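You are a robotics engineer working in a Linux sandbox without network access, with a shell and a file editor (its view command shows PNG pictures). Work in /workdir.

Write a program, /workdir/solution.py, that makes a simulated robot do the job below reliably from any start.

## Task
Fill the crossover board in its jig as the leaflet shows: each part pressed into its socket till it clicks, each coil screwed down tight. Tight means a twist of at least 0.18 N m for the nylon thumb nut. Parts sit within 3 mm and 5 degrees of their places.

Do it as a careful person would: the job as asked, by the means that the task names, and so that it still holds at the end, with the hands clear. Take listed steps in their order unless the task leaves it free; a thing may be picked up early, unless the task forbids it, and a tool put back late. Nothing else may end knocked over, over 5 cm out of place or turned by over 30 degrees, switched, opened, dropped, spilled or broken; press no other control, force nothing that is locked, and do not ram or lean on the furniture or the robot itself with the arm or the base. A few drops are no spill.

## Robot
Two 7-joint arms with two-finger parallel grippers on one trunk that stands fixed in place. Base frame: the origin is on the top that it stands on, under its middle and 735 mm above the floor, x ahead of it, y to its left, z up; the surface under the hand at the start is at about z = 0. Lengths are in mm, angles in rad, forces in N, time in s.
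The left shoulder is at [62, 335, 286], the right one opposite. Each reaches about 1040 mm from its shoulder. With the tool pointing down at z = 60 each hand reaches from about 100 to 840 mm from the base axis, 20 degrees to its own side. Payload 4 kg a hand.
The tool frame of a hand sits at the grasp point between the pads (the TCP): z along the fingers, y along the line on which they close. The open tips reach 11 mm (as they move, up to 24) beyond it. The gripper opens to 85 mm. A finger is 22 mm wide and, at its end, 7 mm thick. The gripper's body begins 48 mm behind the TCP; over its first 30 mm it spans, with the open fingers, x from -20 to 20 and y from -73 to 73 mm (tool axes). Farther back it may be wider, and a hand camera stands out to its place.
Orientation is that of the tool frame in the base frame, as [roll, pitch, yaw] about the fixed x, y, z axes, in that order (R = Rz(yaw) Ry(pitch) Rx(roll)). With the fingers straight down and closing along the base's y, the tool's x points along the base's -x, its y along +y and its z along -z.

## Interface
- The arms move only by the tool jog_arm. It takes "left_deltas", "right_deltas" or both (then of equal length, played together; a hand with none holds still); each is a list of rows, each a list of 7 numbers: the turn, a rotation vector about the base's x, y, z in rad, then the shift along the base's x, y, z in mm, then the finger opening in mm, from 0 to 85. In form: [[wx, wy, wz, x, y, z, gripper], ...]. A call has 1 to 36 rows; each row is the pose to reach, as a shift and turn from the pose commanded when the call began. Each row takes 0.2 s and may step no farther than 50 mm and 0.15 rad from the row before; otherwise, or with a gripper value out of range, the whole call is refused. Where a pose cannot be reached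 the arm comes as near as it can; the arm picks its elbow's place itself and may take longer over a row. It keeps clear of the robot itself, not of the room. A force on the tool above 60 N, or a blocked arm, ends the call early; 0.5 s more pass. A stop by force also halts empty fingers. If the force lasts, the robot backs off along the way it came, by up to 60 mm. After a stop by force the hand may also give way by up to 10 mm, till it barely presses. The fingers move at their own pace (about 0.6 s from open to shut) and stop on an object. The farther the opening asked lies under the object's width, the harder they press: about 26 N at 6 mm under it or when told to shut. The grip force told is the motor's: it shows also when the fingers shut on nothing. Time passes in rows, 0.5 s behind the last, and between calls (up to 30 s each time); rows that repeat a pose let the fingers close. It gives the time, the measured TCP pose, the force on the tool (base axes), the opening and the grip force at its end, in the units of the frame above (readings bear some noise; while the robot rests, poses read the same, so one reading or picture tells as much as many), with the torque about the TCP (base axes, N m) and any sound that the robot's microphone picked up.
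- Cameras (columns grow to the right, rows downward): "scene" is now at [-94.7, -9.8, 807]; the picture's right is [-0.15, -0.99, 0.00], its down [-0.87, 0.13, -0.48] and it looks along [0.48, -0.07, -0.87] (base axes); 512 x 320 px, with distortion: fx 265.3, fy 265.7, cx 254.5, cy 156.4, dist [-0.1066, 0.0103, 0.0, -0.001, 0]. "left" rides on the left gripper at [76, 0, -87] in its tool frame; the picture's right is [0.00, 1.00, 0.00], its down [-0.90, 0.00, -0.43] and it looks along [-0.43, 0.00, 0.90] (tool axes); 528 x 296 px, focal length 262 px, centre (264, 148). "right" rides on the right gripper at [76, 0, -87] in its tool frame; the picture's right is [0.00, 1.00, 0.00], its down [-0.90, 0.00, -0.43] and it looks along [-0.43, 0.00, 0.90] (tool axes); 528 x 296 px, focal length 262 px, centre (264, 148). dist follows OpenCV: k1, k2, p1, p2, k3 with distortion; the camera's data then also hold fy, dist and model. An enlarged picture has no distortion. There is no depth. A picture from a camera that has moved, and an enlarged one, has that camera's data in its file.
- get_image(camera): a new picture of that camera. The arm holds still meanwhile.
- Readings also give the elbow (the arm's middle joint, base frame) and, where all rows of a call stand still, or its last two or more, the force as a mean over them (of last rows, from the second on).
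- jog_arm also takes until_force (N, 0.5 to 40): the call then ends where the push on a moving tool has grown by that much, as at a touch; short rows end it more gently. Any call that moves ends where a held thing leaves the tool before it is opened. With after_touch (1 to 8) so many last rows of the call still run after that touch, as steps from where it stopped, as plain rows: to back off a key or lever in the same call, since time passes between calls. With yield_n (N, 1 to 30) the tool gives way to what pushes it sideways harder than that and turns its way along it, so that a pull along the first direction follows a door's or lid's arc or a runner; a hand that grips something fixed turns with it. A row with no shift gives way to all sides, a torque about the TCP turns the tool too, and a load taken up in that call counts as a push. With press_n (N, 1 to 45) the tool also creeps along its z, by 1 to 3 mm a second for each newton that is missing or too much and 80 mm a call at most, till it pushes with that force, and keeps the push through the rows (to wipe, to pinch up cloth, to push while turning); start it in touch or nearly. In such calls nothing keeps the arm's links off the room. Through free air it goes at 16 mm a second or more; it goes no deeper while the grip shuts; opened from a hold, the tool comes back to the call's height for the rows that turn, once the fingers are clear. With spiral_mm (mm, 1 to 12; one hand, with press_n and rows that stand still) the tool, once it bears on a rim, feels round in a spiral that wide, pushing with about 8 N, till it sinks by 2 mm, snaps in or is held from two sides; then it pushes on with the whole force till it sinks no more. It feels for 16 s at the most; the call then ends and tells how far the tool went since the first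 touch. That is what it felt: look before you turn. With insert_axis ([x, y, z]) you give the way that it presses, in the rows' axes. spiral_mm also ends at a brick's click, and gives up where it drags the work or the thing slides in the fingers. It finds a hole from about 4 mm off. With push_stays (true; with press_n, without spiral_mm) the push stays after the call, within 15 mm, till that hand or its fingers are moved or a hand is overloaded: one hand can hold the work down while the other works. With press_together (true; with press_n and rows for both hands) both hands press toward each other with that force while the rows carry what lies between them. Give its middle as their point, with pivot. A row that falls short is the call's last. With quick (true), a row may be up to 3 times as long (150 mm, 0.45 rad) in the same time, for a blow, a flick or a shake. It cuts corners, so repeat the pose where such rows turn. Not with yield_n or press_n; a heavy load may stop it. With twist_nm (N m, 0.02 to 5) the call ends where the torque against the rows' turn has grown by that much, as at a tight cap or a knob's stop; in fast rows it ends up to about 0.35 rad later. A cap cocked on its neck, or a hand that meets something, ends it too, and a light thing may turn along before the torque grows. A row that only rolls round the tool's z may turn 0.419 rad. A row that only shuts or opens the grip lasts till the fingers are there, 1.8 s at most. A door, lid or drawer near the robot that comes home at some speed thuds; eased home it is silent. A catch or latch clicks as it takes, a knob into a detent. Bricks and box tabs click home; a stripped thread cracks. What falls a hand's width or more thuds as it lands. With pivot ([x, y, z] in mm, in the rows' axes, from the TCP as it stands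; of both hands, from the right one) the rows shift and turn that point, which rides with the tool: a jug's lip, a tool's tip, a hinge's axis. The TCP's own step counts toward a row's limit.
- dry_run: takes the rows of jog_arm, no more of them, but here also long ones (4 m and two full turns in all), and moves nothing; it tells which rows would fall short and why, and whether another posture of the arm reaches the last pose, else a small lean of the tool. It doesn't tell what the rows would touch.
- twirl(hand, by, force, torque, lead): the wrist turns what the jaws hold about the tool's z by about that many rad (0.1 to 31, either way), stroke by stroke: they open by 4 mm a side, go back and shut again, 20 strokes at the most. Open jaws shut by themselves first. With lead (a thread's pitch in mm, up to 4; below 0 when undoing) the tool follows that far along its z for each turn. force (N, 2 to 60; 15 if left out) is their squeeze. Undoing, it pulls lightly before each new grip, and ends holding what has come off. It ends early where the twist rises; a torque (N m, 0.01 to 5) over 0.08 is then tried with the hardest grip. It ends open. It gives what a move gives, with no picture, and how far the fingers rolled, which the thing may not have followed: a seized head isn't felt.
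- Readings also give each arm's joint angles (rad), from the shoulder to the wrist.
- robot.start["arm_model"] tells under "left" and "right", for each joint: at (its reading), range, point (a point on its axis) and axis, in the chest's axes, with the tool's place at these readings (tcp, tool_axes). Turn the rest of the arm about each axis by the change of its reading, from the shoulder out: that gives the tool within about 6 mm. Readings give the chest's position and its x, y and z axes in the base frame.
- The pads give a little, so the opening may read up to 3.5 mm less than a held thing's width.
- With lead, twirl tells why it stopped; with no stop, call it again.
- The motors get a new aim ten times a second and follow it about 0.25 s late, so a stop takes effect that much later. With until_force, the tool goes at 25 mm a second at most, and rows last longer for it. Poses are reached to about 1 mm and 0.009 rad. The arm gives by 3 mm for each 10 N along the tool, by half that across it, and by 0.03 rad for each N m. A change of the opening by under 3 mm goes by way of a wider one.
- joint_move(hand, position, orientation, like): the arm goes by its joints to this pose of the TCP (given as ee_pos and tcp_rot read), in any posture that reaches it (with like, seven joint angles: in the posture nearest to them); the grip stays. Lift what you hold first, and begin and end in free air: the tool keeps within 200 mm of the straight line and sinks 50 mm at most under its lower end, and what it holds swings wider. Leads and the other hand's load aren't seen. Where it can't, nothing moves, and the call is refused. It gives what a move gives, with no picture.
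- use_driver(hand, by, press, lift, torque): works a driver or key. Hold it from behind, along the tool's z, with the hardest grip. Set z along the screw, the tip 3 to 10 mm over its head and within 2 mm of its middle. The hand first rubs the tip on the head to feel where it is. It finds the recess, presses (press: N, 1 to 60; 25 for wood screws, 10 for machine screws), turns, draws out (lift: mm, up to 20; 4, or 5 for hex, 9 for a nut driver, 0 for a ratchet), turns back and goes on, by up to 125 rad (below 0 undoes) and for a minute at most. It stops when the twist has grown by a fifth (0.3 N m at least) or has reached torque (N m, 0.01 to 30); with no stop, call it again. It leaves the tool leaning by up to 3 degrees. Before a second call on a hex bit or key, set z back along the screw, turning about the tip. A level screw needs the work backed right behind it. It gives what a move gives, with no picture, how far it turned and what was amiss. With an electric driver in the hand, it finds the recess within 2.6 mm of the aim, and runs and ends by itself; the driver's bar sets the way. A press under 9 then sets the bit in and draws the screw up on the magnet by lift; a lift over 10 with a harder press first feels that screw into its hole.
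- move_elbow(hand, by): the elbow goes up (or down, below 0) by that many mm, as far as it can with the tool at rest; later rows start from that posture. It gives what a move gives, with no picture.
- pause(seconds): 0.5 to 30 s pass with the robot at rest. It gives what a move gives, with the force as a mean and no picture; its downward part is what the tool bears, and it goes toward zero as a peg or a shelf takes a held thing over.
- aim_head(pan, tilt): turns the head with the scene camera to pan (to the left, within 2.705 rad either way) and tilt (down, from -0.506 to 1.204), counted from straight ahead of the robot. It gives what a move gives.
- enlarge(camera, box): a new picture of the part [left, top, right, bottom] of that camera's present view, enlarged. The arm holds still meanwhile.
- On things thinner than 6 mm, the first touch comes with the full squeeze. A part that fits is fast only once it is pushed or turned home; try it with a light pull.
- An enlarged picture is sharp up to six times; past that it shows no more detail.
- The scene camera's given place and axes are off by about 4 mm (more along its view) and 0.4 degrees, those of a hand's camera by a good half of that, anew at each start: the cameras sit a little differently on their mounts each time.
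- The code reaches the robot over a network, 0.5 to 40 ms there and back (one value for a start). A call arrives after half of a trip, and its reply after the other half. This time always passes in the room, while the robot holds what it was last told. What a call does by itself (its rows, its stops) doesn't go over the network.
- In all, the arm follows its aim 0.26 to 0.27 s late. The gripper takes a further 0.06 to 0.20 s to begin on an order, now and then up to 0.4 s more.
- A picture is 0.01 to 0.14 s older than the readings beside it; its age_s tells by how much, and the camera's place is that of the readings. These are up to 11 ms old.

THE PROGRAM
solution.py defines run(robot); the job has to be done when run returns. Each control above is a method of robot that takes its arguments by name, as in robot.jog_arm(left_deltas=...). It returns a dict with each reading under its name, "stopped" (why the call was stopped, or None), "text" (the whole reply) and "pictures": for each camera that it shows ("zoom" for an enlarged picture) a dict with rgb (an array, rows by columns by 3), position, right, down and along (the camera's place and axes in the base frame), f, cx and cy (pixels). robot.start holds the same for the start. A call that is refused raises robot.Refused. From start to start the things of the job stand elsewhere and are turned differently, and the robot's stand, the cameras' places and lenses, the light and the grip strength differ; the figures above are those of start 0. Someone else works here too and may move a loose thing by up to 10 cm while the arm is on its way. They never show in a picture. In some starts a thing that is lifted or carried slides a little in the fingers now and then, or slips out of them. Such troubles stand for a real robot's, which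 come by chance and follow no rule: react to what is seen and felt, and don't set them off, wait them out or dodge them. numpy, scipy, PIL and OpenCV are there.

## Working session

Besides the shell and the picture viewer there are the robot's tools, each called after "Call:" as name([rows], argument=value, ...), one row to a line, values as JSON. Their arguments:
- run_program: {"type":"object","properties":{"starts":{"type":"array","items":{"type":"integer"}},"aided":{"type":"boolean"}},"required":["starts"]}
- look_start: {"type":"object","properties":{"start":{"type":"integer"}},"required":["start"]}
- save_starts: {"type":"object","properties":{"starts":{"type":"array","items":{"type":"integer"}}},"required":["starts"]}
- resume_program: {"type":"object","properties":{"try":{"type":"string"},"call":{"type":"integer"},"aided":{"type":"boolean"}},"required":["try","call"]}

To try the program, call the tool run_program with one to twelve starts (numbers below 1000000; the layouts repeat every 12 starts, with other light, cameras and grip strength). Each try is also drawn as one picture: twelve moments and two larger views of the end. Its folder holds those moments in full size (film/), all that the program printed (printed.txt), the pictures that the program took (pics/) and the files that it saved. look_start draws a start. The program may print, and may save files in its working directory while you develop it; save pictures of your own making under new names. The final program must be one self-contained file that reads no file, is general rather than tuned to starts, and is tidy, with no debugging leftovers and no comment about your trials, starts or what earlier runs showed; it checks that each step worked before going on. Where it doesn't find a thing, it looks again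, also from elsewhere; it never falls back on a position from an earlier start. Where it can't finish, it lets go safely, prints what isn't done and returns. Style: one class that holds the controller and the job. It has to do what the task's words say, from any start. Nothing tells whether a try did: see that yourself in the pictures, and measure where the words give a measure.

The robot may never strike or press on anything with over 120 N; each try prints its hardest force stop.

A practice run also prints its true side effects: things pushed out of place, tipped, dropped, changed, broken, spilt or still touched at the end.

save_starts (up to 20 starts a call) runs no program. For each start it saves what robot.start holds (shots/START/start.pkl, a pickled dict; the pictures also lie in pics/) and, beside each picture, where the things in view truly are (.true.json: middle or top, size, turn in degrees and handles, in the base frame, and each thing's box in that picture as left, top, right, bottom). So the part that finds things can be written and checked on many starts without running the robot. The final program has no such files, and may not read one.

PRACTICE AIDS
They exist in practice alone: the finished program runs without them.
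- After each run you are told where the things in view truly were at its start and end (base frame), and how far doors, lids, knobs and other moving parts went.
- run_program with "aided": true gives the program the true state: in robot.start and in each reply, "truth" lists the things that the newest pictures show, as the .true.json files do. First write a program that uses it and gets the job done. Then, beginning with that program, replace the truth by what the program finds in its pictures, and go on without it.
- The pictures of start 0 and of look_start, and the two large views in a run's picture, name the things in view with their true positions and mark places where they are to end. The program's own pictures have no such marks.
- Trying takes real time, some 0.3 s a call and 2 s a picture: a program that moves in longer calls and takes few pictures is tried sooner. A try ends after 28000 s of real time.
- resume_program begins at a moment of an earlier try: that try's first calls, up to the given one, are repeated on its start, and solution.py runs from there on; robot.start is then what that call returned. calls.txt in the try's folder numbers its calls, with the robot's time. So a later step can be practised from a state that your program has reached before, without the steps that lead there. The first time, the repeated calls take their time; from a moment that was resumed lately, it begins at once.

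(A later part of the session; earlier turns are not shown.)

View /workdir/my/scenes0.png

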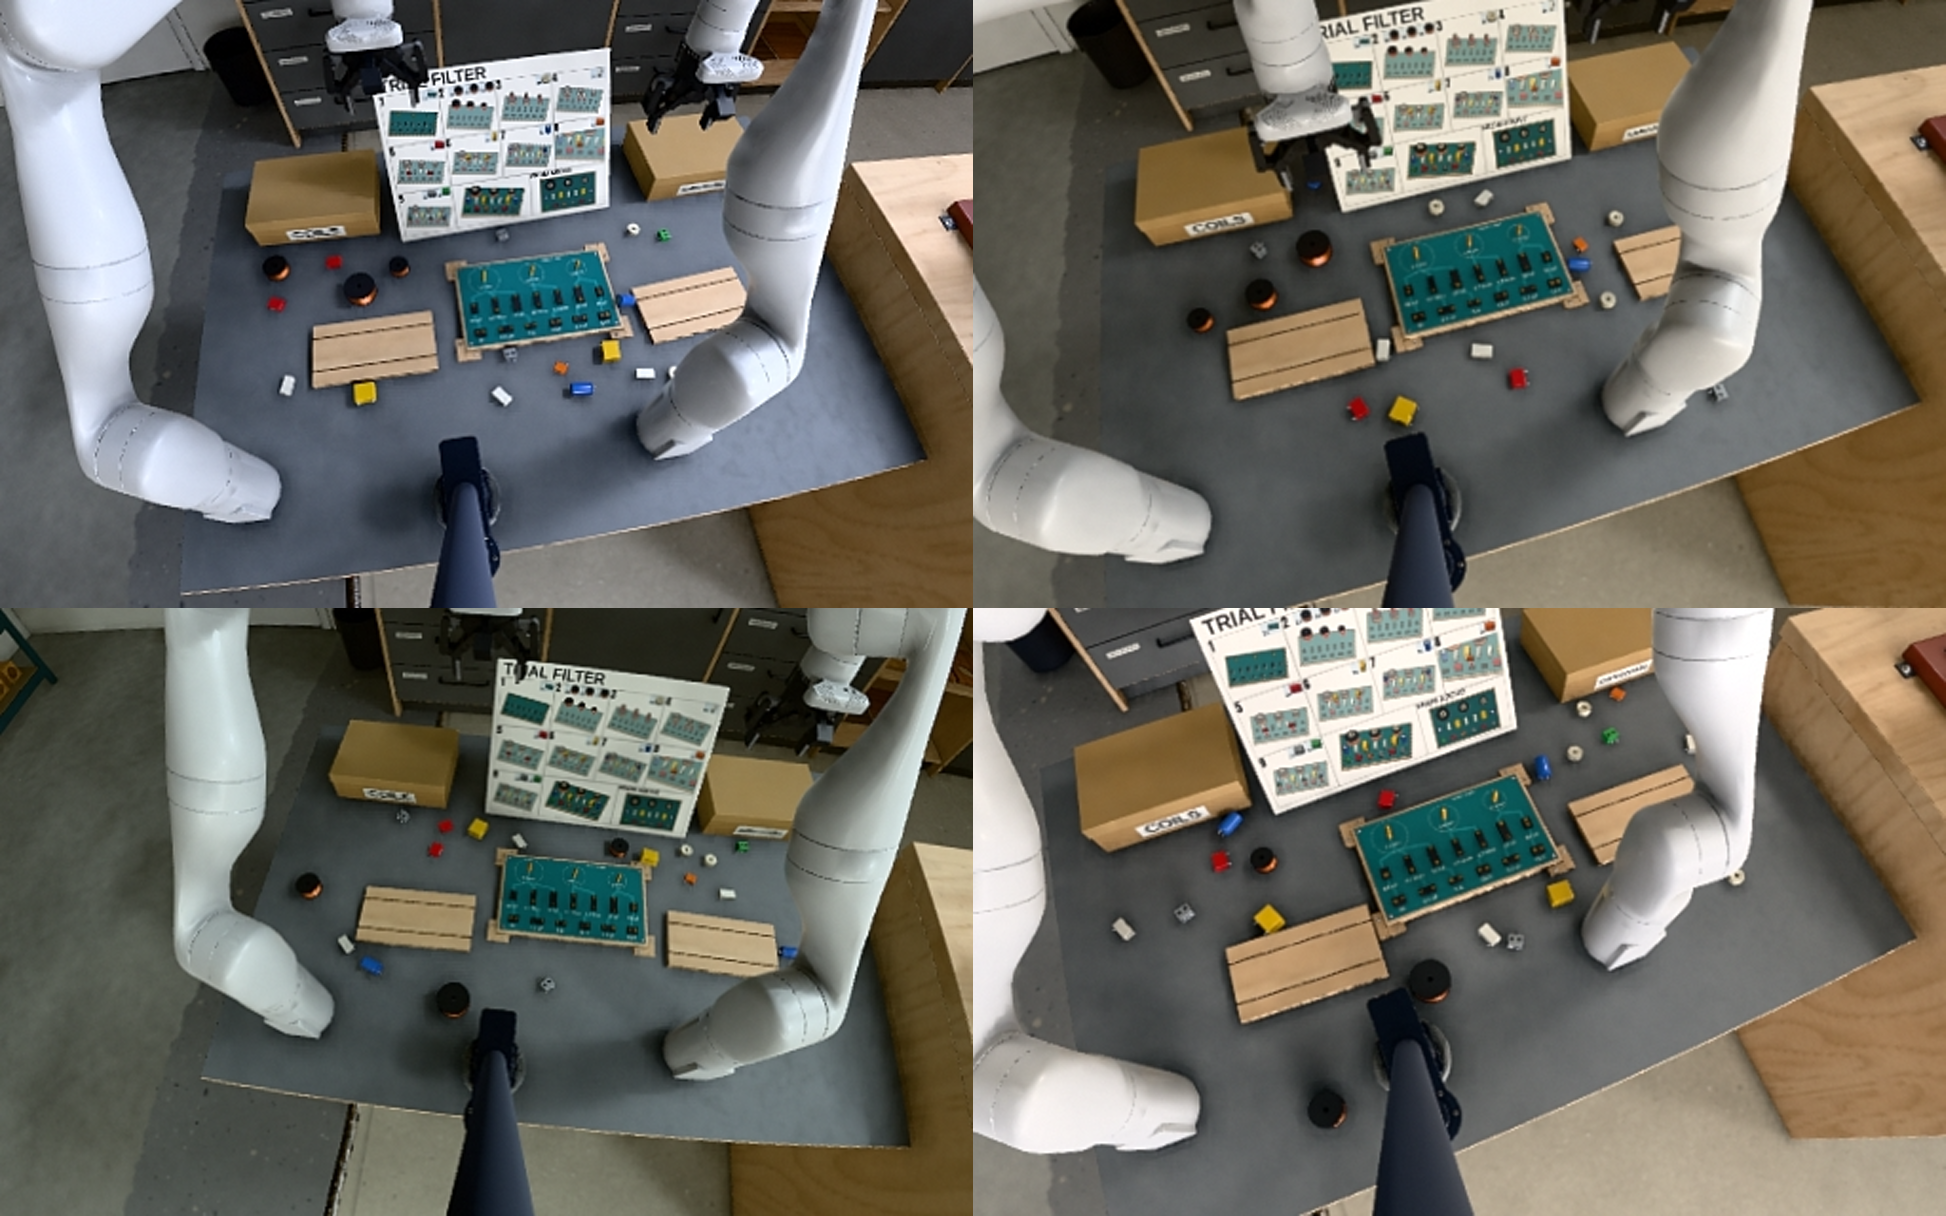

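View /workdir/my/scenes1.png

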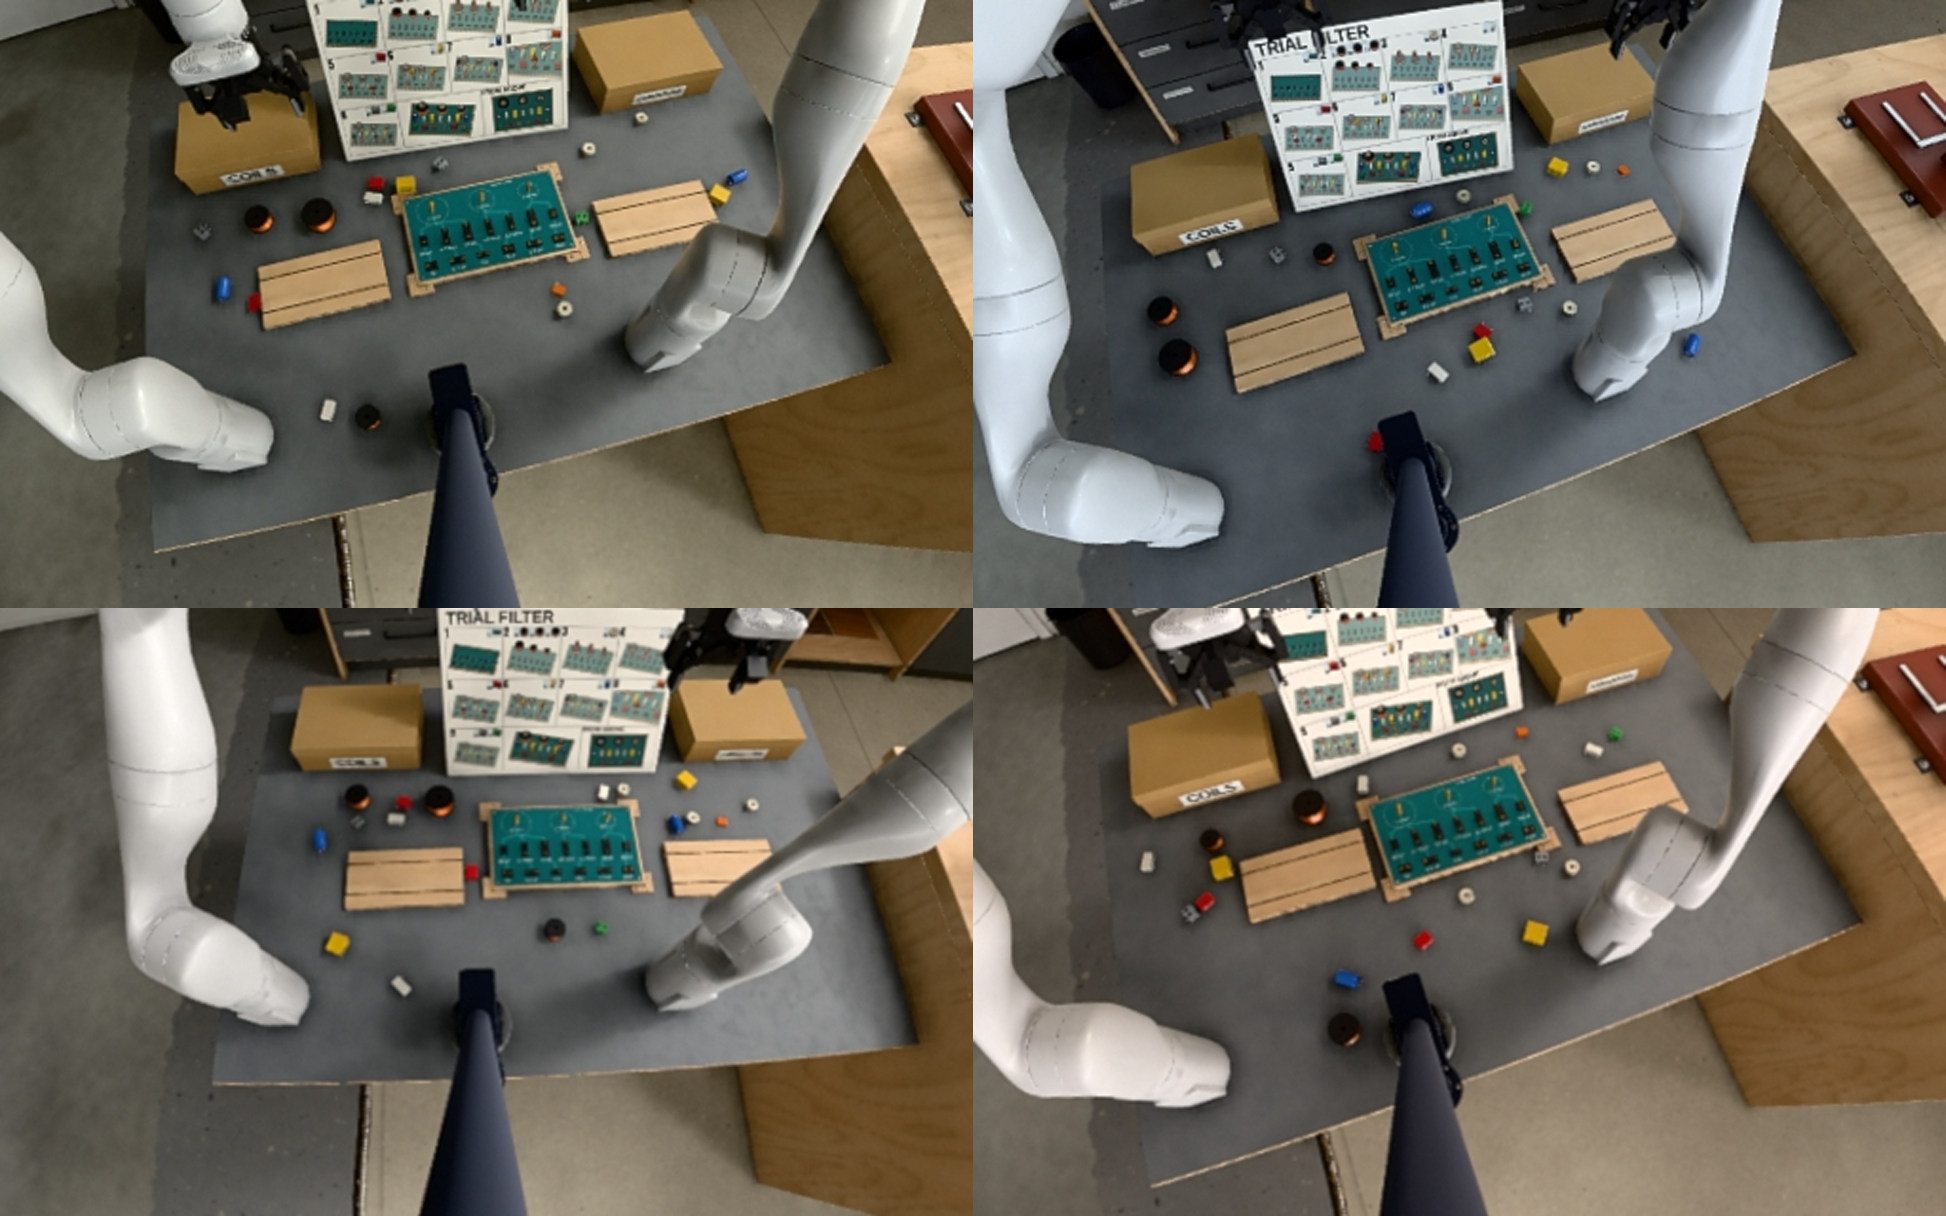

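View /workdir/my/scenes2.png

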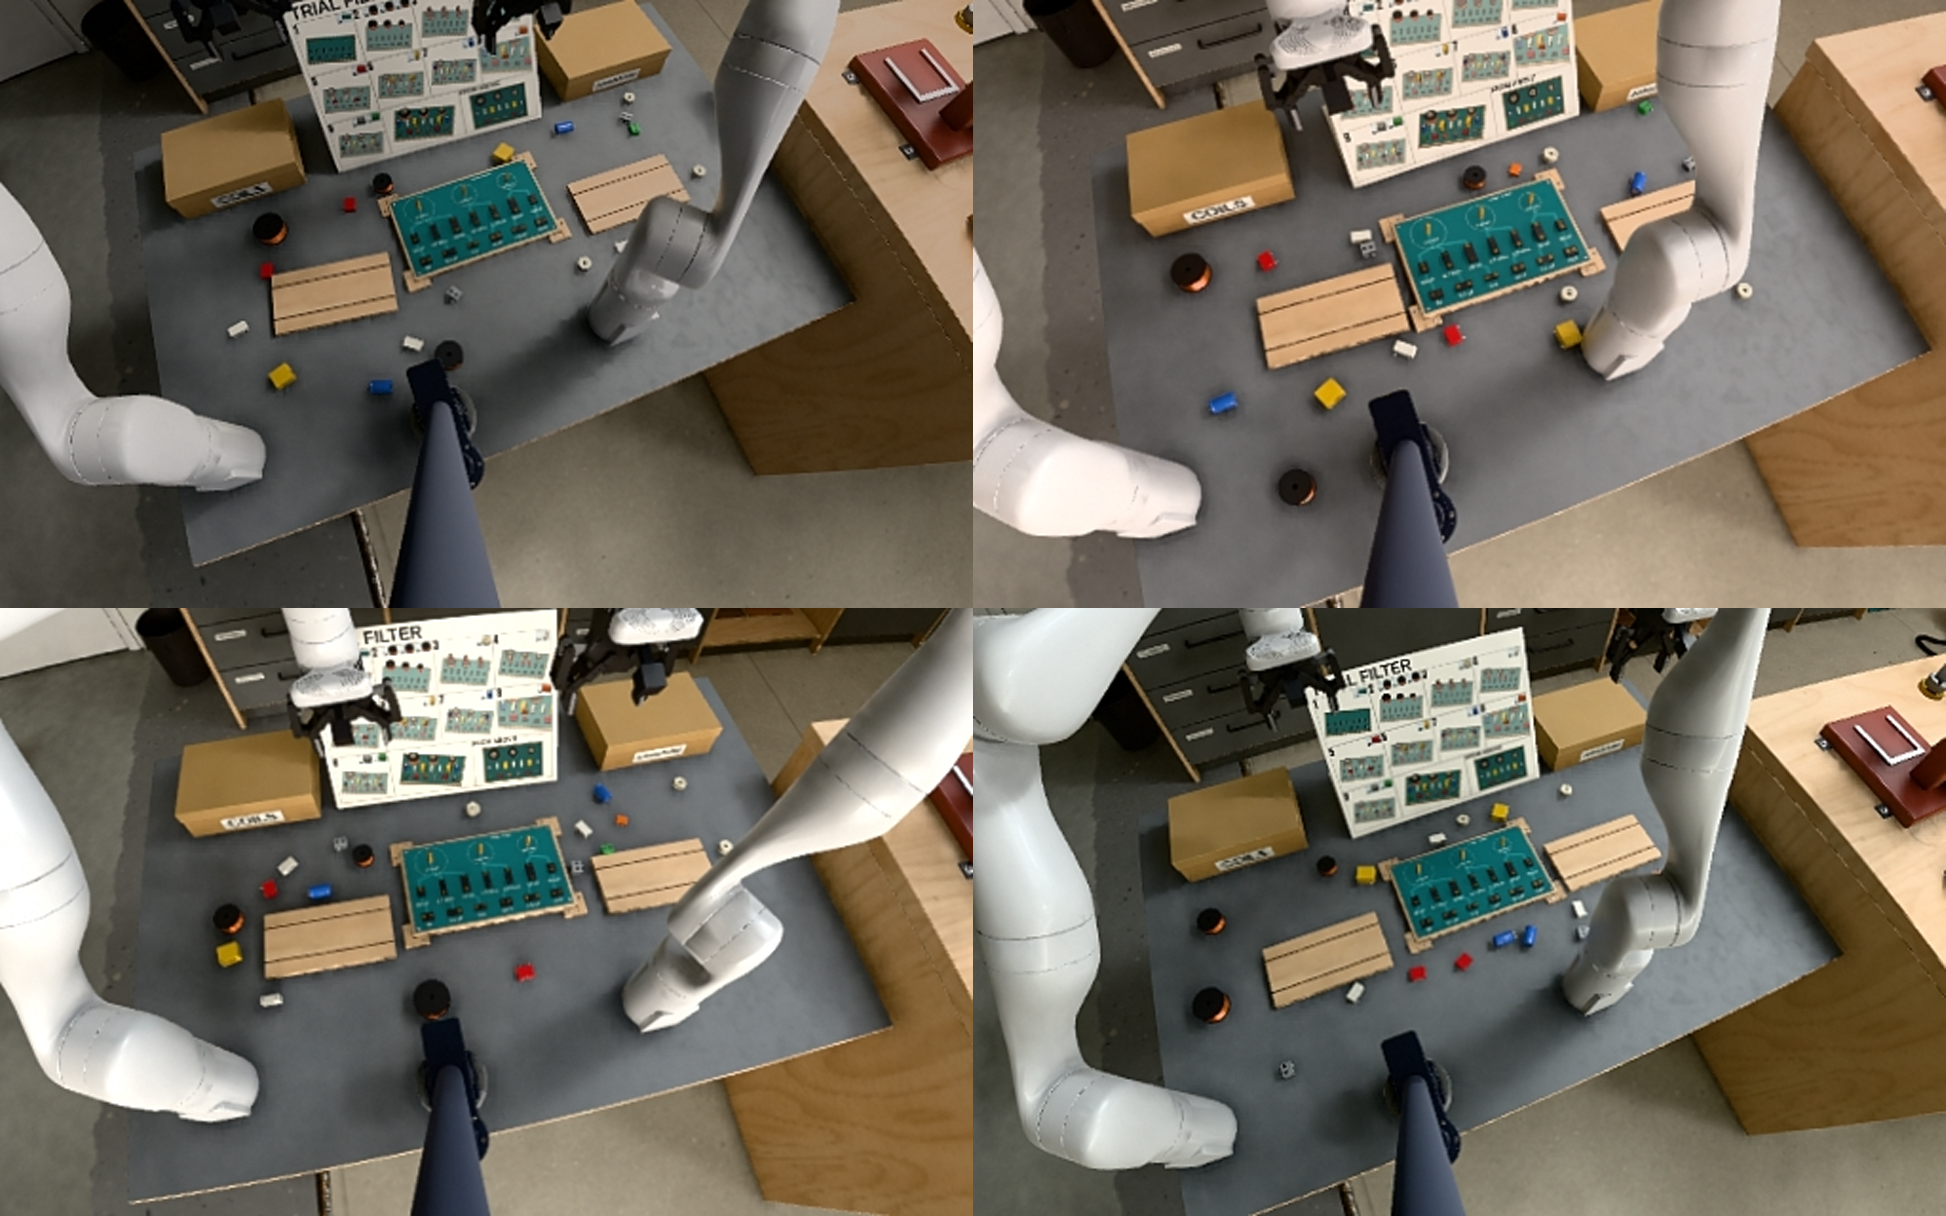

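```bash
cd /workdir; python3 -c "
import json
for s in range(12):
    seen={}
    for c in ['scene','left','right']:
        for t in json.load(open(f'shots/{s}/pics/000_{c}.true.json'))['things']:
            seen[(t['name'],tuple(t['centre']))]=t
    print('--',s,len(seen))
    for k,t in sorted(seen.items()):
        print('  ',{a:b for a,b in t.items() if a not in ('box','size')}.values())
" | sed 's/dict_values//'
```

```text
-- 0 16
   (['blue capacitor', [144.0, -213.0, 10.0], -98.0, 90, [0.0, 20.0]])
   (['blue capacitor', [291.0, -328.0, 15.0], -87.0, 62, [-3.0, 33.0]])
   (['ceramic resistor', [151.0, -323.0, 6.0], 168.0, 90, [0.0, 11.0]])
   (['ceramic resistor', [155.0, -81.0, 6.0], -53.0, 90, [0.0, 11.0]])
   (['ceramic resistor', [225.0, 277.0, 6.0], 73.0, 90, [0.0, 11.0]])
   (['green terminal block', [424.0, -450.0, 7.0], 1.0, 90, [0.0, 14.0]])
   (['grey terminal block', [221.0, -105.0, 7.0], 95.0, 90, [0.0, 14.0]])
   (['grey terminal block', [468.0, -132.0, 7.0], -78.0, 90, [0.0, 14.0]])
   (['large copper coil', [388.0, 143.0, 12.0], 136.0, 0, [0.0, 24.0]])
   (['medium copper coil', [460.0, 303.0, 10.0], 170.0, 0, [0.0, 20.0]])
   (['plug-in fuse', [190.0, -187.0, 5.0], 54.0, 90, [0.0, 9.0]])
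   (['red capacitor', [387.0, 299.0, 6.0], -113.0, 90, [0.0, 11.0]])
   (['red capacitor', [456.0, 193.0, 6.0], 89.0, 90, [0.0, 11.0]])
   (['small copper coil', [428.0, 71.0, 9.0], 0.0, 0, [0.0, 17.0]])
   (['yellow capacitor', [189.0, 143.0, 9.0], 177.0, 90, [0.0, 18.0]])
   (['yellow capacitor', [202.0, -271.0, 9.0], 84.0, 90, [0.0, 18.0]])
-- 1 16
   (['blue capacitor', [291.0, -334.0, 10.0], 68.0, 90, [0.0, 20.0]])
   (['blue capacitor', [582.0, 54.0, 10.0], -11.0, 90, [0.0, 20.0]])
   (['ceramic resistor', [190.0, -138.0, 6.0], -19.0, 90, [0.0, 11.0]])
   (['ceramic resistor', [233.0, 1.0, 6.0], -106.0, 90, [0.0, 11.0]])
   (['ceramic resistor', [458.0, -224.0, 6.0], -145.0, 90, [0.0, 11.0]])
   (['grey terminal block', [33.0, -454.0, 7.0], 0.0, 90, [0.0, 14.0]])
   (['grey terminal block', [462.0, 165.0, 7.0], -146.0, 90, [0.0, 14.0]])
   (['large copper coil', [436.0, 75.0, 12.0], 71.0, 0, [0.0, 24.0]])
   (['medium copper coil', [375.0, 171.0, 10.0], 57.0, 0, [0.0, 20.0]])
   (['nylon thumb nut', [463.0, -138.0, 7.0], -149.0, 0, [0.0, 14.0]])
   (['plug-in fuse', [328.0, -347.0, 5.0], -161.0, 90, [0.0, 9.0]])
   (['red capacitor', [137.0, -180.0, 6.0], 172.0, 90, [0.0, 11.0]])
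   (['red capacitor', [154.0, 60.0, 6.0], 19.0, 90, [0.0, 11.0]])
   (['small copper coil', [357.0, 271.0, 9.0], 52.0, 0, [0.0, 17.0]])
   (['yellow capacitor', [131.0, -6.0, 9.0], -129.0, 90, [0.0, 18.0]])
   (['yellow capacitor', [431.0, -575.0, 9.0], -1.0, 90, [0.0, 18.0]])
-- 2 16
   (['blue capacitor', [150.0, 230.0, 10.0], -112.0, 90, [0.0, 20.0]])
   (['blue capacitor', [258.0, -534.0, 10.0], 177.0, 90, [-3.0, 23.0]])
   (['ceramic resistor', [189.0, 288.0, 6.0], -16.0, 90, [0.0, 11.0]])
   (['ceramic resistor', [373.0, -427.0, 6.0], 180.0, 90, [0.0, 11.0]])
   (['ceramic resistor', [446.0, -10.0, 6.0], 125.0, 90, [0.0, 11.0]])
   (['green terminal block', [486.0, -476.0, 7.0], -85.0, 90, [0.0, 14.0]])
   (['grey terminal block', [153.0, -78.0, 7.0], -45.0, 90, [0.0, 14.0]])
   (['grey terminal block', [479.0, 239.0, 7.0], -121.0, 90, [0.0, 14.0]])
   (['large copper coil', [105.0, 79.0, 12.0], -168.0, 0, [0.0, 24.0]])
   (['medium copper coil', [296.0, 390.0, 10.0], -34.0, 0, [0.0, 20.0]])
   (['nylon thumb nut', [445.0, -400.0, 7.0], 47.0, 0, [0.0, 14.0]])
   (['red capacitor', [408.0, 160.0, 6.0], -17.0, 90, [0.0, 11.0]])
   (['red capacitor', [463.0, 145.0, 6.0], 118.0, 90, [0.0, 11.0]])
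   (['small copper coil', [452.0, -211.0, 9.0], 0.0, 0, [0.0, 17.0]])
   (['yellow capacitor', [436.0, -272.0, 12.0], -12.0, 68, [-2.0, 27.0]])
   (['yellow capacitor', [464.0, 75.0, 9.0], -114.0, 90, [0.0, 18.0]])
-- 3 16
   (['blue capacitor', [350.0, -352.0, 10.0], 166.0, 90, [0.0, 20.0]])
   (['blue capacitor', [440.0, 144.0, 10.0], -145.0, 90, [-3.0, 23.0]])
   (['ceramic resistor', [124.0, -160.0, 6.0], -70.0, 90, [0.0, 11.0]])
   (['ceramic resistor', [310.0, -609.0, 6.0], 69.0, 90, [0.0, 11.0]])
   (['ceramic resistor', [331.0, 339.0, 6.0], 116.0, 90, [0.0, 11.0]])
   (['green terminal block', [368.0, -487.0, 7.0], -80.0, 90, [0.0, 14.0]])
   (['grey terminal block', [104.0, -194.0, 7.0], -118.0, 90, [0.0, 14.0]])
   (['grey terminal block', [324.0, 243.0, 7.0], 111.0, 90, [0.0, 14.0]])
   (['large copper coil', [91.0, -60.0, 12.0], 2.0, 0, [0.0, 24.0]])
   (['medium copper coil', [-20.0, 125.0, 10.0], -125.0, 0, [0.0, 20.0]])
   (['plug-in fuse', [446.0, -542.0, 5.0], -149.0, 90, [0.0, 9.0]])
   (['red capacitor', [385.0, 169.0, 6.0], 178.0, 90, [0.0, 11.0]])
   (['red capacitor', [389.0, -103.0, 6.0], 149.0, 90, [0.0, 11.0]])
   (['small copper coil', [360.0, 108.0, 9.0], -26.0, 0, [0.0, 17.0]])
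   (['yellow capacitor', [147.0, -283.0, 9.0], -176.0, 90, [0.0, 18.0]])
   (['yellow capacitor', [261.0, 127.0, 9.0], 115.0, 90, [0.0, 18.0]])
-- 4 16
   (['blue capacitor', [310.0, 343.0, 10.0], -8.0, 90, [0.0, 20.0]])
   (['blue capacitor', [316.0, -592.0, 10.0], -76.0, 90, [0.0, 20.0]])
   (['ceramic resistor', [73.0, 196.0, 6.0], -114.0, 90, [0.0, 11.0]])
   (['ceramic resistor', [424.0, 67.0, 6.0], -23.0, 90, [0.0, 11.0]])
   (['green terminal block', [302.0, -283.0, 7.0], -104.0, 90, [0.0, 14.0]])
   (['grey terminal block', [436.0, 377.0, 7.0], 37.0, 90, [0.0, 14.0]])
   (['grey terminal block', [467.0, -66.0, 7.0], 127.0, 90, [0.0, 14.0]])
   (['large copper coil', [412.0, 164.0, 12.0], -30.0, 0, [0.0, 24.0]])
   (['medium copper coil', [433.0, 272.0, 10.0], 43.0, 0, [0.0, 20.0]])
   (['nylon thumb nut', [144.0, -204.0, 7.0], -40.0, 0, [0.0, 14.0]])
   (['plug-in fuse', [183.0, -208.0, 5.0], -129.0, 90, [0.0, 9.0]])
   (['red capacitor', [276.0, 287.0, 10.0], -179.0, 111, [0.0, 20.0]])
   (['red capacitor', [459.0, 55.0, 6.0], -105.0, 90, [0.0, 11.0]])
   (['small copper coil', [47.0, 134.0, 9.0], -78.0, 0, [0.0, 17.0]])
   (['yellow capacitor', [285.0, -541.0, 9.0], -116.0, 90, [0.0, 18.0]])
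   (['yellow capacitor', [437.0, 4.0, 12.0], 175.0, 70, [-2.0, 27.0]])
-- 5 16
   (['blue capacitor', [43.0, -495.0, 10.0], 134.0, 90, [0.0, 20.0]])
   (['blue capacitor', [444.0, -149.0, 10.0], 99.0, 90, [0.0, 20.0]])
   (['ceramic resistor', [141.0, -79.0, 6.0], 118.0, 90, [0.0, 11.0]])
   (['ceramic resistor', [475.0, 227.0, 6.0], -80.0, 90, [0.0, 11.0]])
   (['green terminal block', [382.0, -338.0, 7.0], 137.0, 90, [0.0, 14.0]])
   (['grey terminal block', [203.0, -256.0, 7.0], 87.0, 90, [0.0, 14.0]])
   (['grey terminal block', [441.0, 118.0, 7.0], 22.0, 90, [0.0, 14.0]])
   (['large copper coil', [303.0, 315.0, 12.0], -35.0, 0, [0.0, 24.0]])
   (['medium copper coil', [399.0, 332.0, 10.0], -74.0, 0, [0.0, 20.0]])
   (['nylon thumb nut', [430.0, -497.0, 7.0], -96.0, 0, [0.0, 14.0]])
   (['plug-in fuse', [406.0, -551.0, 5.0], -166.0, 90, [0.0, 9.0]])
   (['red capacitor', [70.0, 44.0, 6.0], -34.0, 90, [0.0, 11.0]])
   (['red capacitor', [184.0, -175.0, 6.0], -146.0, 90, [0.0, 11.0]])
   (['small copper coil', [414.0, 39.0, 9.0], -125.0, 0, [0.0, 17.0]])
   (['yellow capacitor', [149.0, -160.0, 15.0], 112.0, 85, [-1.0, 30.0]])
   (['yellow capacitor', [454.0, -434.0, 9.0], -49.0, 90, [0.0, 18.0]])
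-- 6 16
   (['blue capacitor', [351.0, 287.0, 10.0], 11.0, 90, [0.0, 20.0]])
   (['blue capacitor', [365.0, -392.0, 10.0], -75.0, 90, [-4.0, 24.0]])
   (['ceramic resistor', [75.0, 125.0, 6.0], -46.0, 90, [0.0, 11.0]])
   (['ceramic resistor', [392.0, 145.0, 6.0], 174.0, 90, [0.0, 11.0]])
   (['ceramic resistor', [441.0, -257.0, 6.0], 73.0, 90, [0.0, 11.0]])
   (['green terminal block', [164.0, -221.0, 7.0], -114.0, 90, [0.0, 14.0]])
   (['grey terminal block', [388.0, 217.0, 7.0], -49.0, 90, [0.0, 14.0]])
   (['large copper coil', [430.0, 61.0, 12.0], -155.0, 0, [0.0, 24.0]])
   (['medium copper coil', [448.0, 223.0, 10.0], 140.0, 0, [0.0, 20.0]])
   (['nylon thumb nut', [445.0, -301.0, 7.0], -169.0, 0, [0.0, 14.0]])
   (['plug-in fuse', [373.0, -489.0, 5.0], -103.0, 90, [0.0, 9.0]])
   (['red capacitor', [277.0, 7.0, 6.0], 178.0, 90, [0.0, 11.0]])
   (['red capacitor', [431.0, 133.0, 6.0], -107.0, 90, [0.0, 11.0]])
   (['small copper coil', [161.0, -137.0, 9.0], -36.0, 0, [0.0, 17.0]])
   (['yellow capacitor', [148.0, 236.0, 9.0], -110.0, 90, [0.0, 18.0]])
   (['yellow capacitor', [462.0, -430.0, 9.0], 127.0, 90, [0.0, 18.0]])
-- 7 16
   (['blue capacitor', [119.0, 76.0, 10.0], -127.0, 90, [0.0, 20.0]])
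   (['ceramic resistor', [387.0, -461.0, 6.0], 134.0, 90, [0.0, 11.0]])
   (['ceramic resistor', [434.0, 357.0, 6.0], 72.0, 90, [0.0, 11.0]])
   (['ceramic resistor', [456.0, -35.0, 6.0], -109.0, 90, [0.0, 11.0]])
   (['green terminal block', [408.0, -517.0, 7.0], 37.0, 90, [0.0, 14.0]])
   (['grey terminal block', [212.0, -281.0, 7.0], 66.0, 90, [0.0, 14.0]])
   (['grey terminal block', [311.0, 302.0, 7.0], 25.0, 90, [0.0, 14.0]])
   (['large copper coil', [439.0, 63.0, 12.0], -152.0, 0, [0.0, 24.0]])
   (['medium copper coil', [49.0, 104.0, 10.0], 100.0, 0, [0.0, 20.0]])
   (['nylon thumb nut', [191.0, -140.0, 7.0], 78.0, 0, [0.0, 14.0]])
   (['plug-in fuse', [468.0, -351.0, 5.0], -101.0, 90, [0.0, 9.0]])
   (['red capacitor', [146.0, -50.0, 6.0], -69.0, 90, [0.0, 11.0]])
   (['red capacitor', [329.0, 273.0, 6.0], -62.0, 90, [0.0, 11.0]])
   (['small copper coil', [435.0, 243.0, 9.0], 171.0, 0, [0.0, 17.0]])
   (['yellow capacitor', [98.0, -224.0, 9.0], 144.0, 90, [0.0, 18.0]])
   (['yellow capacitor', [376.0, 231.0, 9.0], -178.0, 90, [0.0, 18.0]])
-- 8 16
   (['blue capacitor', [86.0, 80.0, 10.0], 71.0, 90, [0.0, 20.0]])
   (['blue capacitor', [451.0, -415.0, 10.0], 84.0, 90, [0.0, 20.0]])
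   (['ceramic resistor', [138.0, 6.0, 6.0], -39.0, 90, [0.0, 11.0]])
   (['ceramic resistor', [264.0, 283.0, 6.0], 11.0, 90, [0.0, 11.0]])
   (['green terminal block', [400.0, -550.0, 7.0], 170.0, 90, [0.0, 14.0]])
   (['grey terminal block', [193.0, -85.0, 7.0], -147.0, 90, [0.0, 14.0]])
   (['grey terminal block', [431.0, -542.0, 7.0], 47.0, 90, [0.0, 14.0]])
   (['large copper coil', [434.0, 188.0, 12.0], -111.0, 0, [0.0, 24.0]])
   (['medium copper coil', [94.0, -42.0, 10.0], -81.0, 0, [0.0, 20.0]])
   (['nylon thumb nut', [165.0, -321.0, 7.0], 178.0, 0, [0.0, 14.0]])
   (['nylon thumb nut', [477.0, -575.0, 7.0], -71.0, 0, [0.0, 14.0]])
   (['red capacitor', [356.0, 209.0, 6.0], 169.0, 90, [0.0, 11.0]])
   (['red capacitor', [434.0, 39.0, 6.0], -14.0, 90, [0.0, 11.0]])
   (['small copper coil', [453.0, -36.0, 9.0], -158.0, 0, [0.0, 17.0]])
   (['yellow capacitor', [161.0, 228.0, 9.0], 17.0, 90, [0.0, 18.0]])
   (['yellow capacitor', [437.0, -272.0, 9.0], 18.0, 90, [0.0, 18.0]])
-- 9 16
   (['blue capacitor', [163.0, 230.0, 10.0], 92.0, 90, [0.0, 20.0]])
   (['blue capacitor', [303.0, -496.0, 10.0], 138.0, 90, [0.0, 20.0]])
   (['ceramic resistor', [153.0, -39.0, 6.0], 140.0, 90, [0.0, 11.0]])
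   (['ceramic resistor', [358.0, -31.0, 6.0], -12.0, 90, [0.0, 11.0]])
   (['green terminal block', [442.0, -586.0, 7.0], 112.0, 90, [0.0, 14.0]])
   (['grey terminal block', [311.0, -600.0, 7.0], -77.0, 90, [0.0, 14.0]])
   (['grey terminal block', [327.0, -35.0, 7.0], -93.0, 90, [0.0, 14.0]])
   (['large copper coil', [381.0, 238.0, 12.0], 131.0, 0, [0.0, 24.0]])
   (['medium copper coil', [17.0, 155.0, 10.0], 143.0, 0, [0.0, 20.0]])
   (['nylon thumb nut', [68.0, -565.0, 7.0], -123.0, 0, [0.0, 14.0]])
   (['plug-in fuse', [396.0, -307.0, 5.0], -38.0, 90, [0.0, 9.0]])
   (['red capacitor', [152.0, -116.0, 6.0], -176.0, 90, [0.0, 11.0]])
   (['red capacitor', [365.0, 118.0, 6.0], -169.0, 90, [0.0, 11.0]])
   (['small copper coil', [399.0, -239.0, 9.0], -27.0, 0, [0.0, 17.0]])
   (['yellow capacitor', [96.0, -270.0, 9.0], -86.0, 90, [0.0, 18.0]])
   (['yellow capacitor', [124.0, 78.0, 9.0], -155.0, 90, [0.0, 18.0]])
-- 10 16
   (['blue capacitor', [356.0, 165.0, 10.0], 89.0, 90, [0.0, 20.0]])
   (['blue capacitor', [459.0, -375.0, 10.0], -158.0, 90, [0.0, 20.0]])
   (['ceramic resistor', [180.0, 255.0, 11.0], 0.0, 180, [0.0, 22.0]])
   (['ceramic resistor', [389.0, -319.0, 6.0], 115.0, 90, [0.0, 11.0]])
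   (['ceramic resistor', [422.0, 220.0, 6.0], 36.0, 90, [0.0, 11.0]])
   (['green terminal block', [337.0, -344.0, 7.0], -90.0, 90, [0.0, 14.0]])
   (['grey terminal block', [312.0, -282.0, 7.0], 171.0, 90, [0.0, 14.0]])
   (['grey terminal block', [448.0, 120.0, 7.0], -90.0, 90, [0.0, 14.0]])
   (['large copper coil', [130.0, 7.0, 12.0], -47.0, 0, [0.0, 24.0]])
   (['medium copper coil', [335.0, 321.0, 10.0], 175.0, 0, [0.0, 20.0]])
   (['nylon thumb nut', [453.0, -534.0, 7.0], 171.0, 0, [0.0, 14.0]])
   (['plug-in fuse', [396.0, -394.0, 5.0], -114.0, 90, [0.0, 9.0]])
   (['red capacitor', [148.0, -145.0, 6.0], -88.0, 90, [0.0, 11.0]])
   (['red capacitor', [380.0, 254.0, 6.0], 11.0, 90, [0.0, 11.0]])
   (['small copper coil', [411.0, 83.0, 9.0], 112.0, 0, [0.0, 17.0]])
   (['yellow capacitor', [268.0, 321.0, 9.0], -170.0, 90, [0.0, 18.0]])
-- 11 16
   (['blue capacitor', [181.0, -274.0, 10.0], 147.0, 90, [0.0, 20.0]])
   (['blue capacitor', [191.0, -230.0, 10.0], -90.0, 90, [0.0, 20.0]])
   (['ceramic resistor', [191.0, 44.0, 6.0], -141.0, 90, [0.0, 11.0]])
   (['ceramic resistor', [195.0, -385.0, 6.0], 82.0, 90, [0.0, 11.0]])
   (['ceramic resistor', [439.0, -193.0, 6.0], 174.0, 90, [0.0, 11.0]])
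   (['green terminal block', [407.0, -722.0, 7.0], -129.0, 90, [0.0, 14.0]])
   (['grey terminal block', [108.0, 188.0, 7.0], 3.0, 90, [0.0, 14.0]])
   (['grey terminal block', [149.0, -368.0, 7.0], 168.0, 90, [0.0, 14.0]])
   (['large copper coil', [256.0, 285.0, 12.0], 77.0, 0, [0.0, 24.0]])
   (['medium copper coil', [417.0, 261.0, 10.0], 94.0, 0, [0.0, 20.0]])
   (['nylon thumb nut', [454.0, -491.0, 7.0], -176.0, 0, [0.0, 14.0]])
   (['red capacitor', [175.0, -148.0, 6.0], 114.0, 90, [0.0, 11.0]])
   (['red capacitor', [190.0, -65.0, 6.0], -102.0, 90, [0.0, 11.0]])
   (['small copper coil', [453.0, 28.0, 9.0], 144.0, 0, [0.0, 17.0]])
   (['yellow capacitor', [404.0, -37.0, 9.0], 159.0, 90, [0.0, 18.0]])
   (['yellow capacitor', [451.0, -331.0, 9.0], 54.0, 90, [0.0, 18.0]])
```

```bash
cd /workdir; cat > solution.py <<'EOF'
import numpy as np, pickle, cv2
def run(robot):
    def sv(name, r):
        for c,p in r['pictures'].items():
            cv2.imwrite(f'{name}_{c}.png', p['rgb'][:,:,::-1])
            print(name, c, {k:(v if k!='rgb' else v.shape) for k,v in p.items()})
    r = robot.jog_arm(left_deltas=[[0,0,0,-10*i,30*i,5*i,85] for i in range(1,9)], right_deltas=[[0,0,0,-10*i,-5*i,5*i,85] for i in range(1,9)])
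    print(r['text']); print(r.keys())
    sv('a', r)
    r = robot.enlarge(camera='scene', box=[190,20,330,130]); print(r['text']); sv('leaf', r)
    r = robot.enlarge(camera='scene', box=[195,25,275,75]); sv('leaf1', r)
    r = robot.enlarge(camera='scene', box=[255,22,335,72]); sv('leaf2', r)
    r = robot.enlarge(camera='scene', box=[195,75,275,125]); sv('leaf3', r)
    r = robot.enlarge(camera='scene', box=[250,65,330,115]); sv('leaf4', r)
    r = robot.enlarge(camera='scene', box=[228,122,340,192]); sv('board', r)
    r = robot.enlarge(camera='scene', box=[155,155,245,215]); sv('rack', r)
    r = robot.enlarge(camera='scene', box=[255,170,350,220]); sv('parts', r)
EOF
```

```text
(no output)
```

Call:
run_program(starts=[0], aided=true)

```text
start 0: the program ran to its end; ended at 2 s after 9 calls; force stops 0; side effects: none; picture: runs/003_start0/film.png
truly, at the start (base frame, mm): large copper coil middle [388.0, 143.0, 12.0], turned 136.0 degrees; medium copper coil middle [460.0, 303.0, 10.0], turned 170.0 degrees; small copper coil middle [428.0, 71.0, 9.0], turned 0.0 degrees; blue capacitor middle [144.0, -213.0, 10.0], turned -98.0 degrees; ceramic resistor middle [225.0, 277.0, 6.0], turned 73.0 degrees; yellow capacitor middle [202.0, -271.0, 9.0], turned 84.0 degrees; ceramic resistor middle [155.0, -81.0, 6.0], turned -53.0 degrees; ceramic resistor middle [151.0, -323.0, 6.0], turned 168.0 degrees; yellow capacitor middle [189.0, 143.0, 9.0], turned 177.0 degrees; blue capacitor middle [291.0, -328.0, 15.0], turned -87.0 degrees; green terminal block middle [424.0, -450.0, 7.0], turned 1.0 degrees; red capacitor middle [387.0, 299.0, 6.0], turned -113.0 degrees; plug-in fuse middle [190.0, -187.0, 5.0], turned 54.0 degrees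; grey terminal block middle [468.0, -132.0, 7.0], turned -78.0 degrees; red capacitor middle [456.0, 193.0, 6.0], turned 89.0 degrees; grey terminal block middle [221.0, -105.0, 7.0], turned 95.0 degrees
truly, at the end (base frame, mm): large copper coil middle [388.0, 143.0, 12.0], turned 136.0 degrees; medium copper coil middle [460.0, 303.0, 10.0], turned 170.0 degrees; small copper coil middle [428.0, 71.0, 9.0], turned 0.0 degrees; blue capacitor middle [144.0, -213.0, 10.0], turned -98.0 degrees; ceramic resistor middle [225.0, 277.0, 6.0], turned 73.0 degrees; yellow capacitor middle [202.0, -271.0, 9.0], turned 84.0 degrees; ceramic resistor middle [155.0, -81.0, 6.0], turned -53.0 degrees; ceramic resistor middle [151.0, -323.0, 6.0], turned 168.0 degrees; yellow capacitor middle [189.0, 143.0, 9.0], turned 177.0 degrees; blue capacitor middle [291.0, -328.0, 15.0], turned -87.0 degrees; green terminal block middle [424.0, -450.0, 7.0], turned 1.0 degrees; red capacitor middle [387.0, 299.0, 6.0], turned -113.0 degrees; plug-in fuse middle [190.0, -187.0, 5.0], turned 54.0 degrees; grey terminal block middle [468.0, -132.0, 7.0], turned -78.0 degrees; red capacitor middle [456.0, 193.0, 6.0], turned 89.0 degrees; grey terminal block middle [221.0, -105.0, 7.0], turned 95.0 degrees
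s', 'left_elbow', 'right_ee_pos', 'right_tcp_rot', 'right_contact_force', 'right_ft_torque', 'right_opening', 'right_gripper_force', 'right_joint angles', 'right_elbow', "left joints allow a turn about the tool's z of", "right joints allow a turn about the tool's z of", 'chest position', 'chest axes', 'head pan, tilt', 'truth', 'pictures'])
2.78 times; it has an f, cx and cy of its own
leaf zoom {'position': array([-94.7,  -9.8, 807. ]), 'right': array([-0.1475, -0.9891,  0.    ]), 'down': array([-0.8653,  0.1291, -0.4844]), 'along': array([ 0.4791, -0.0715, -0.8749]), 'f': 736.3, 'cx': 239.3, 'cy': 393.3, 'age_s': 0.029, 'rgb': (320, 512, 3)}
leaf1 zoom {'position': array([-94.7,  -9.8, 807. ]), 'right': array([-0.1475, -0.9891,  0.    ]), 'down': array([-0.8653,  0.1291, -0.4844]), 'along': array([ 0.4791, -0.0715, -0.8749]), 'f': 1591.0, 'cx': 376.5, 'cy': 812.8, 'age_s': 0.049, 'rgb': (320, 512, 3)}
leaf2 zoom {'position': array([-94.7,  -9.8, 807. ]), 'right': array([-0.1475, -0.9891,  0.    ]), 'down': array([-0.8653,  0.1291, -0.4844]), 'along': array([ 0.4791, -0.0715, -0.8749]), 'f': 1556.1, 'cx': 8.5, 'cy': 819.5, 'age_s': 0.036, 'rgb': (320, 512, 3)}
leaf3 zoom {'position': array([-94.7,  -9.8, 807. ]), 'right': array([-0.1475, -0.9891,  0.    ]), 'down': array([-0.8653,  0.1291, -0.4844]), 'along': array([ 0.4791, -0.0715, -0.8749]), 'f': 1662.5, 'cx': 380.0, 'cy': 516.8, 'age_s': 0.032, 'rgb': (320, 512, 3)}
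leaf4 zoom {'position': array([-94.7,  -9.8, 807. ]), 'right': array([-0.1475, -0.9891,  0.    ]), 'down': array([-0.8653,  0.1291, -0.4844]), 'along': array([ 0.4791, -0.0715, -0.8749]), 'f': 1636.9, 'cx': 31.3, 'cy': 575.9, 'age_s': 0.042, 'rgb': (320, 512, 3)}
board zoom {'position': array([-94.7,  -9.7, 807. ]), 'right': array([-0.1475, -0.9891,  0.    ]), 'down': array([-0.8653,  0.1291, -0.4844]), 'along': array([ 0.4791, -0.0715, -0.8749]), 'f': 1198.9, 'cx': 119.8, 'cy': 157.2, 'age_s': 0.029, 'rgb': (320, 512, 3)}
rack zoom {'position': array([-94.7,  -9.8, 807. ]), 'right': array([-0.1475, -0.9891,  0.    ]), 'down': array([-0.8653,  0.1291, -0.4844]), 'along': array([ 0.4791, -0.0715, -0.8749]), 'f': 1388.6, 'cx': 546.1, 'cy': 7.2, 'age_s': 0.039, 'rgb': (320, 512, 3)}
parts zoom {'position': array([-94.7,  -9.8, 807. ]), 'right': array([-0.1475, -0.9891,  0.    ]), 'down': array([-0.8653,  0.1291, -0.4844]), 'along': array([ 0.4791, -0.0715, -0.8749]), 'f': 1398.2, 'cx': -2.7, 'cy': -46.7, 'age_s': 0.036, 'rgb': (320, 512, 3)}
```

```bash
cd /workdir; ls runs/003_start0 runs/003_start0/*/; head -30 runs/003_start0/printed.txt; cat runs/003_start0/calls.txt; cd runs/003_start0; python3 -c "
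import cv2,numpy as np,glob
def L(n): return cv2.resize(cv2.imread(glob.glob('**/'+n+'_zoom.png',recursive=True)[0]),None,fx=1.8,fy=1.8,interpolation=cv2.INTER_CUBIC)
cv2.imwrite('/workdir/my/leaf.png',np.vstack([np.hstack([L('leaf1'),L('leaf2')]),np.hstack([L('leaf3'),L('leaf4')])]))
cv2.imwrite('/workdir/my/brd.png',np.vstack([np.hstack([L('leaf'),L('board')]),np.hstack([L('rack'),L('parts')])]))
"
```

```text
runs/003_start0:
board_zoom.png
calls.txt
film
film.png
leaf1_zoom.png
leaf2_zoom.png
leaf3_zoom.png
leaf4_zoom.png
leaf_zoom.png
parts_zoom.png
pics
printed.txt
rack_zoom.png
solution.py

runs/003_start0/film/:
00_0s.png
01_0s.png
02_0s.png
03_0s.png
04_0s.png
05_0s.png
06_2s.png
07_2s.png
08_2s.png
09_2s.png
10_2s.png
11_2s.png

runs/003_start0/pics/:
000_left.json
000_left.png
000_right.json
000_right.png
000_scene.json
000_scene.png
002_zoom.json
002_zoom.png
003_zoom.json
003_zoom.png
004_zoom.json
004_zoom.png
005_zoom.json
005_zoom.png
006_zoom.json
006_zoom.png
007_zoom.json
007_zoom.png
008_zoom.json
008_zoom.png
009_zoom.json
009_zoom.png
time: 2.2
left_ee_pos: [461.1, 287.3, 333.4]
left_tcp_rot: [-3.138, 0.002, -3.141]
left_contact_force: [-0.3, 0.0, 0.4]
left_ft_torque: [0.01, -0.02, 0.01]
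left_opening: 85.2
left_gripper_force: 0.1
left_joint angles: [-0.195, 0.248, -0.387, 1.508, 0.093, 1.401, 2.944]
left_elbow: [158.9, 353.7, 694.8]
right_ee_pos: [404.8, -462.9, 280.7]
right_tcp_rot: [3.14, 0.002, -3.142]
right_contact_force: [-0.3, -0.4, -0.2]
right_ft_torque: [0.01, 0.0, -0.01]
right_opening: 85.1
right_gripper_force: 0.1
right_joint angles: [0.356, 0.225, 0.901, 1.772, -0.187, 1.234, -2.548]
right_elbow: [153.9, -300.2, 693.0]
left joints allow a turn about the tool's z of: [0.175, -6.283]
right joints allow a turn about the tool's z of: [1.396, -5.76]
chest position: [0.1, -0.1, 285.8]
chest axes: [[1.0, 0.0, 0.0], [0.0, 1.0, 0.0], [0.0, 0.0, 1.0]]
head pan, tilt: [-0.148, 1.065]
dict_keys(['stopped', 'text', 'time', 'left_ee_pos', 'left_tcp_rot', 'left_contact_force', 'left_ft_torque', 'left_opening', 'left_gripper_force', 'left_joint angles', 'left_elbow', 'right_ee_pos', 'right_tcp_rot', 'right_contact_force', 'right_ft_torque', 'right_opening', 'right_gripper_force', 'right_joint angles', 'right_elbow', "left joints allow a turn about the tool's z of", "right joints allow a turn about the tool's z of", 'chest position', 'chest axes', 'head pan, tilt', 'truth', 'pictures'])
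2.78 times; it has an f, cx and cy of its own
leaf zoom {'position': array([-94.7,  -9.8, 807. ]), 'right': array([-0.1475, -0.9891,  0.    ]), 'down': array([-0.8653,  0.1291, -0.4844]), 'along': array([ 0.4791, -0.0715, -0.8749]), 'f': 736.3, 'cx': 239.3, 'cy': 393.3, 'age_s': 0.029, 'rgb': (320, 512, 3)}
leaf1 zoom {'position': array([-94.7,  -9.8, 807. ]), 'right': array([-0.1475, -0.9891,  0.    ]), 'down': array([-0.8653,  0.1291, -0.4844]), 'along': array([ 0.4791, -0.0715, -0.8749]), 'f': 1591.0, 'cx': 376.5, 'cy': 812.8, 'age_s': 0.049, 'rgb': (320, 512, 3)}
leaf2 zoom {'position': array([-94.7,  -9.8, 807. ]), 'right': array([-0.1475, -0.9891,  0.    ]), 'down': array([-0.8653,  0.1291, -0.4844]), 'along': array([ 0.4791, -0.0715, -0.8749]), 'f': 1556.1, 'cx': 8.5, 'cy': 819.5, 'age_s': 0.036, 'rgb': (320, 512, 3)}
leaf3 zoom {'position': array([-94.7,  -9.8, 807. ]), 'right': array([-0.1475, -0.9891,  0.    ]), 'down': array([-0.8653,  0.1291, -0.4844]), 'along': array([ 0.4791, -0.0715, -0.8749]), 'f': 1662.5, 'cx': 380.0, 'cy': 516.8, 'age_s': 0.032, 'rgb': (320, 512, 3)}
leaf4 zoom {'position': array([-94.7,  -9.8, 807. ]), 'right': array([-0.1475, -0.9891,  0.    ]), 'down': array([-0.8653,  0.1291, -0.4844]), 'along': array([ 0.4791, -0.0715, -0.8749]), 'f': 1636.9, 'cx': 31.3, 'cy': 575.9, 'age_s': 0.042, 'rgb': (320, 512, 3)}
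board zoom {'position': array([-94.7,  -9.7, 807. ]), 'right': array([-0.1475, -0.9891,  0.    ]), 'down': array([-0.8653,  0.1291, -0.4844]), 'along': array([ 0.4791, -0.0715, -0.8749]), 'f': 1198.9, 'cx': 119.8, 'cy': 157.2, 'age_s': 0.029, 'rgb': (320, 512, 3)}
1 2.2 s jog_arm
2 2.2 s enlarge
3 2.2 s enlarge
4 2.2 s enlarge
5 2.2 s enlarge
6 2.2 s enlarge
7 2.3 s enlarge
8 2.3 s enlarge
9 2.3 s enlarge
```

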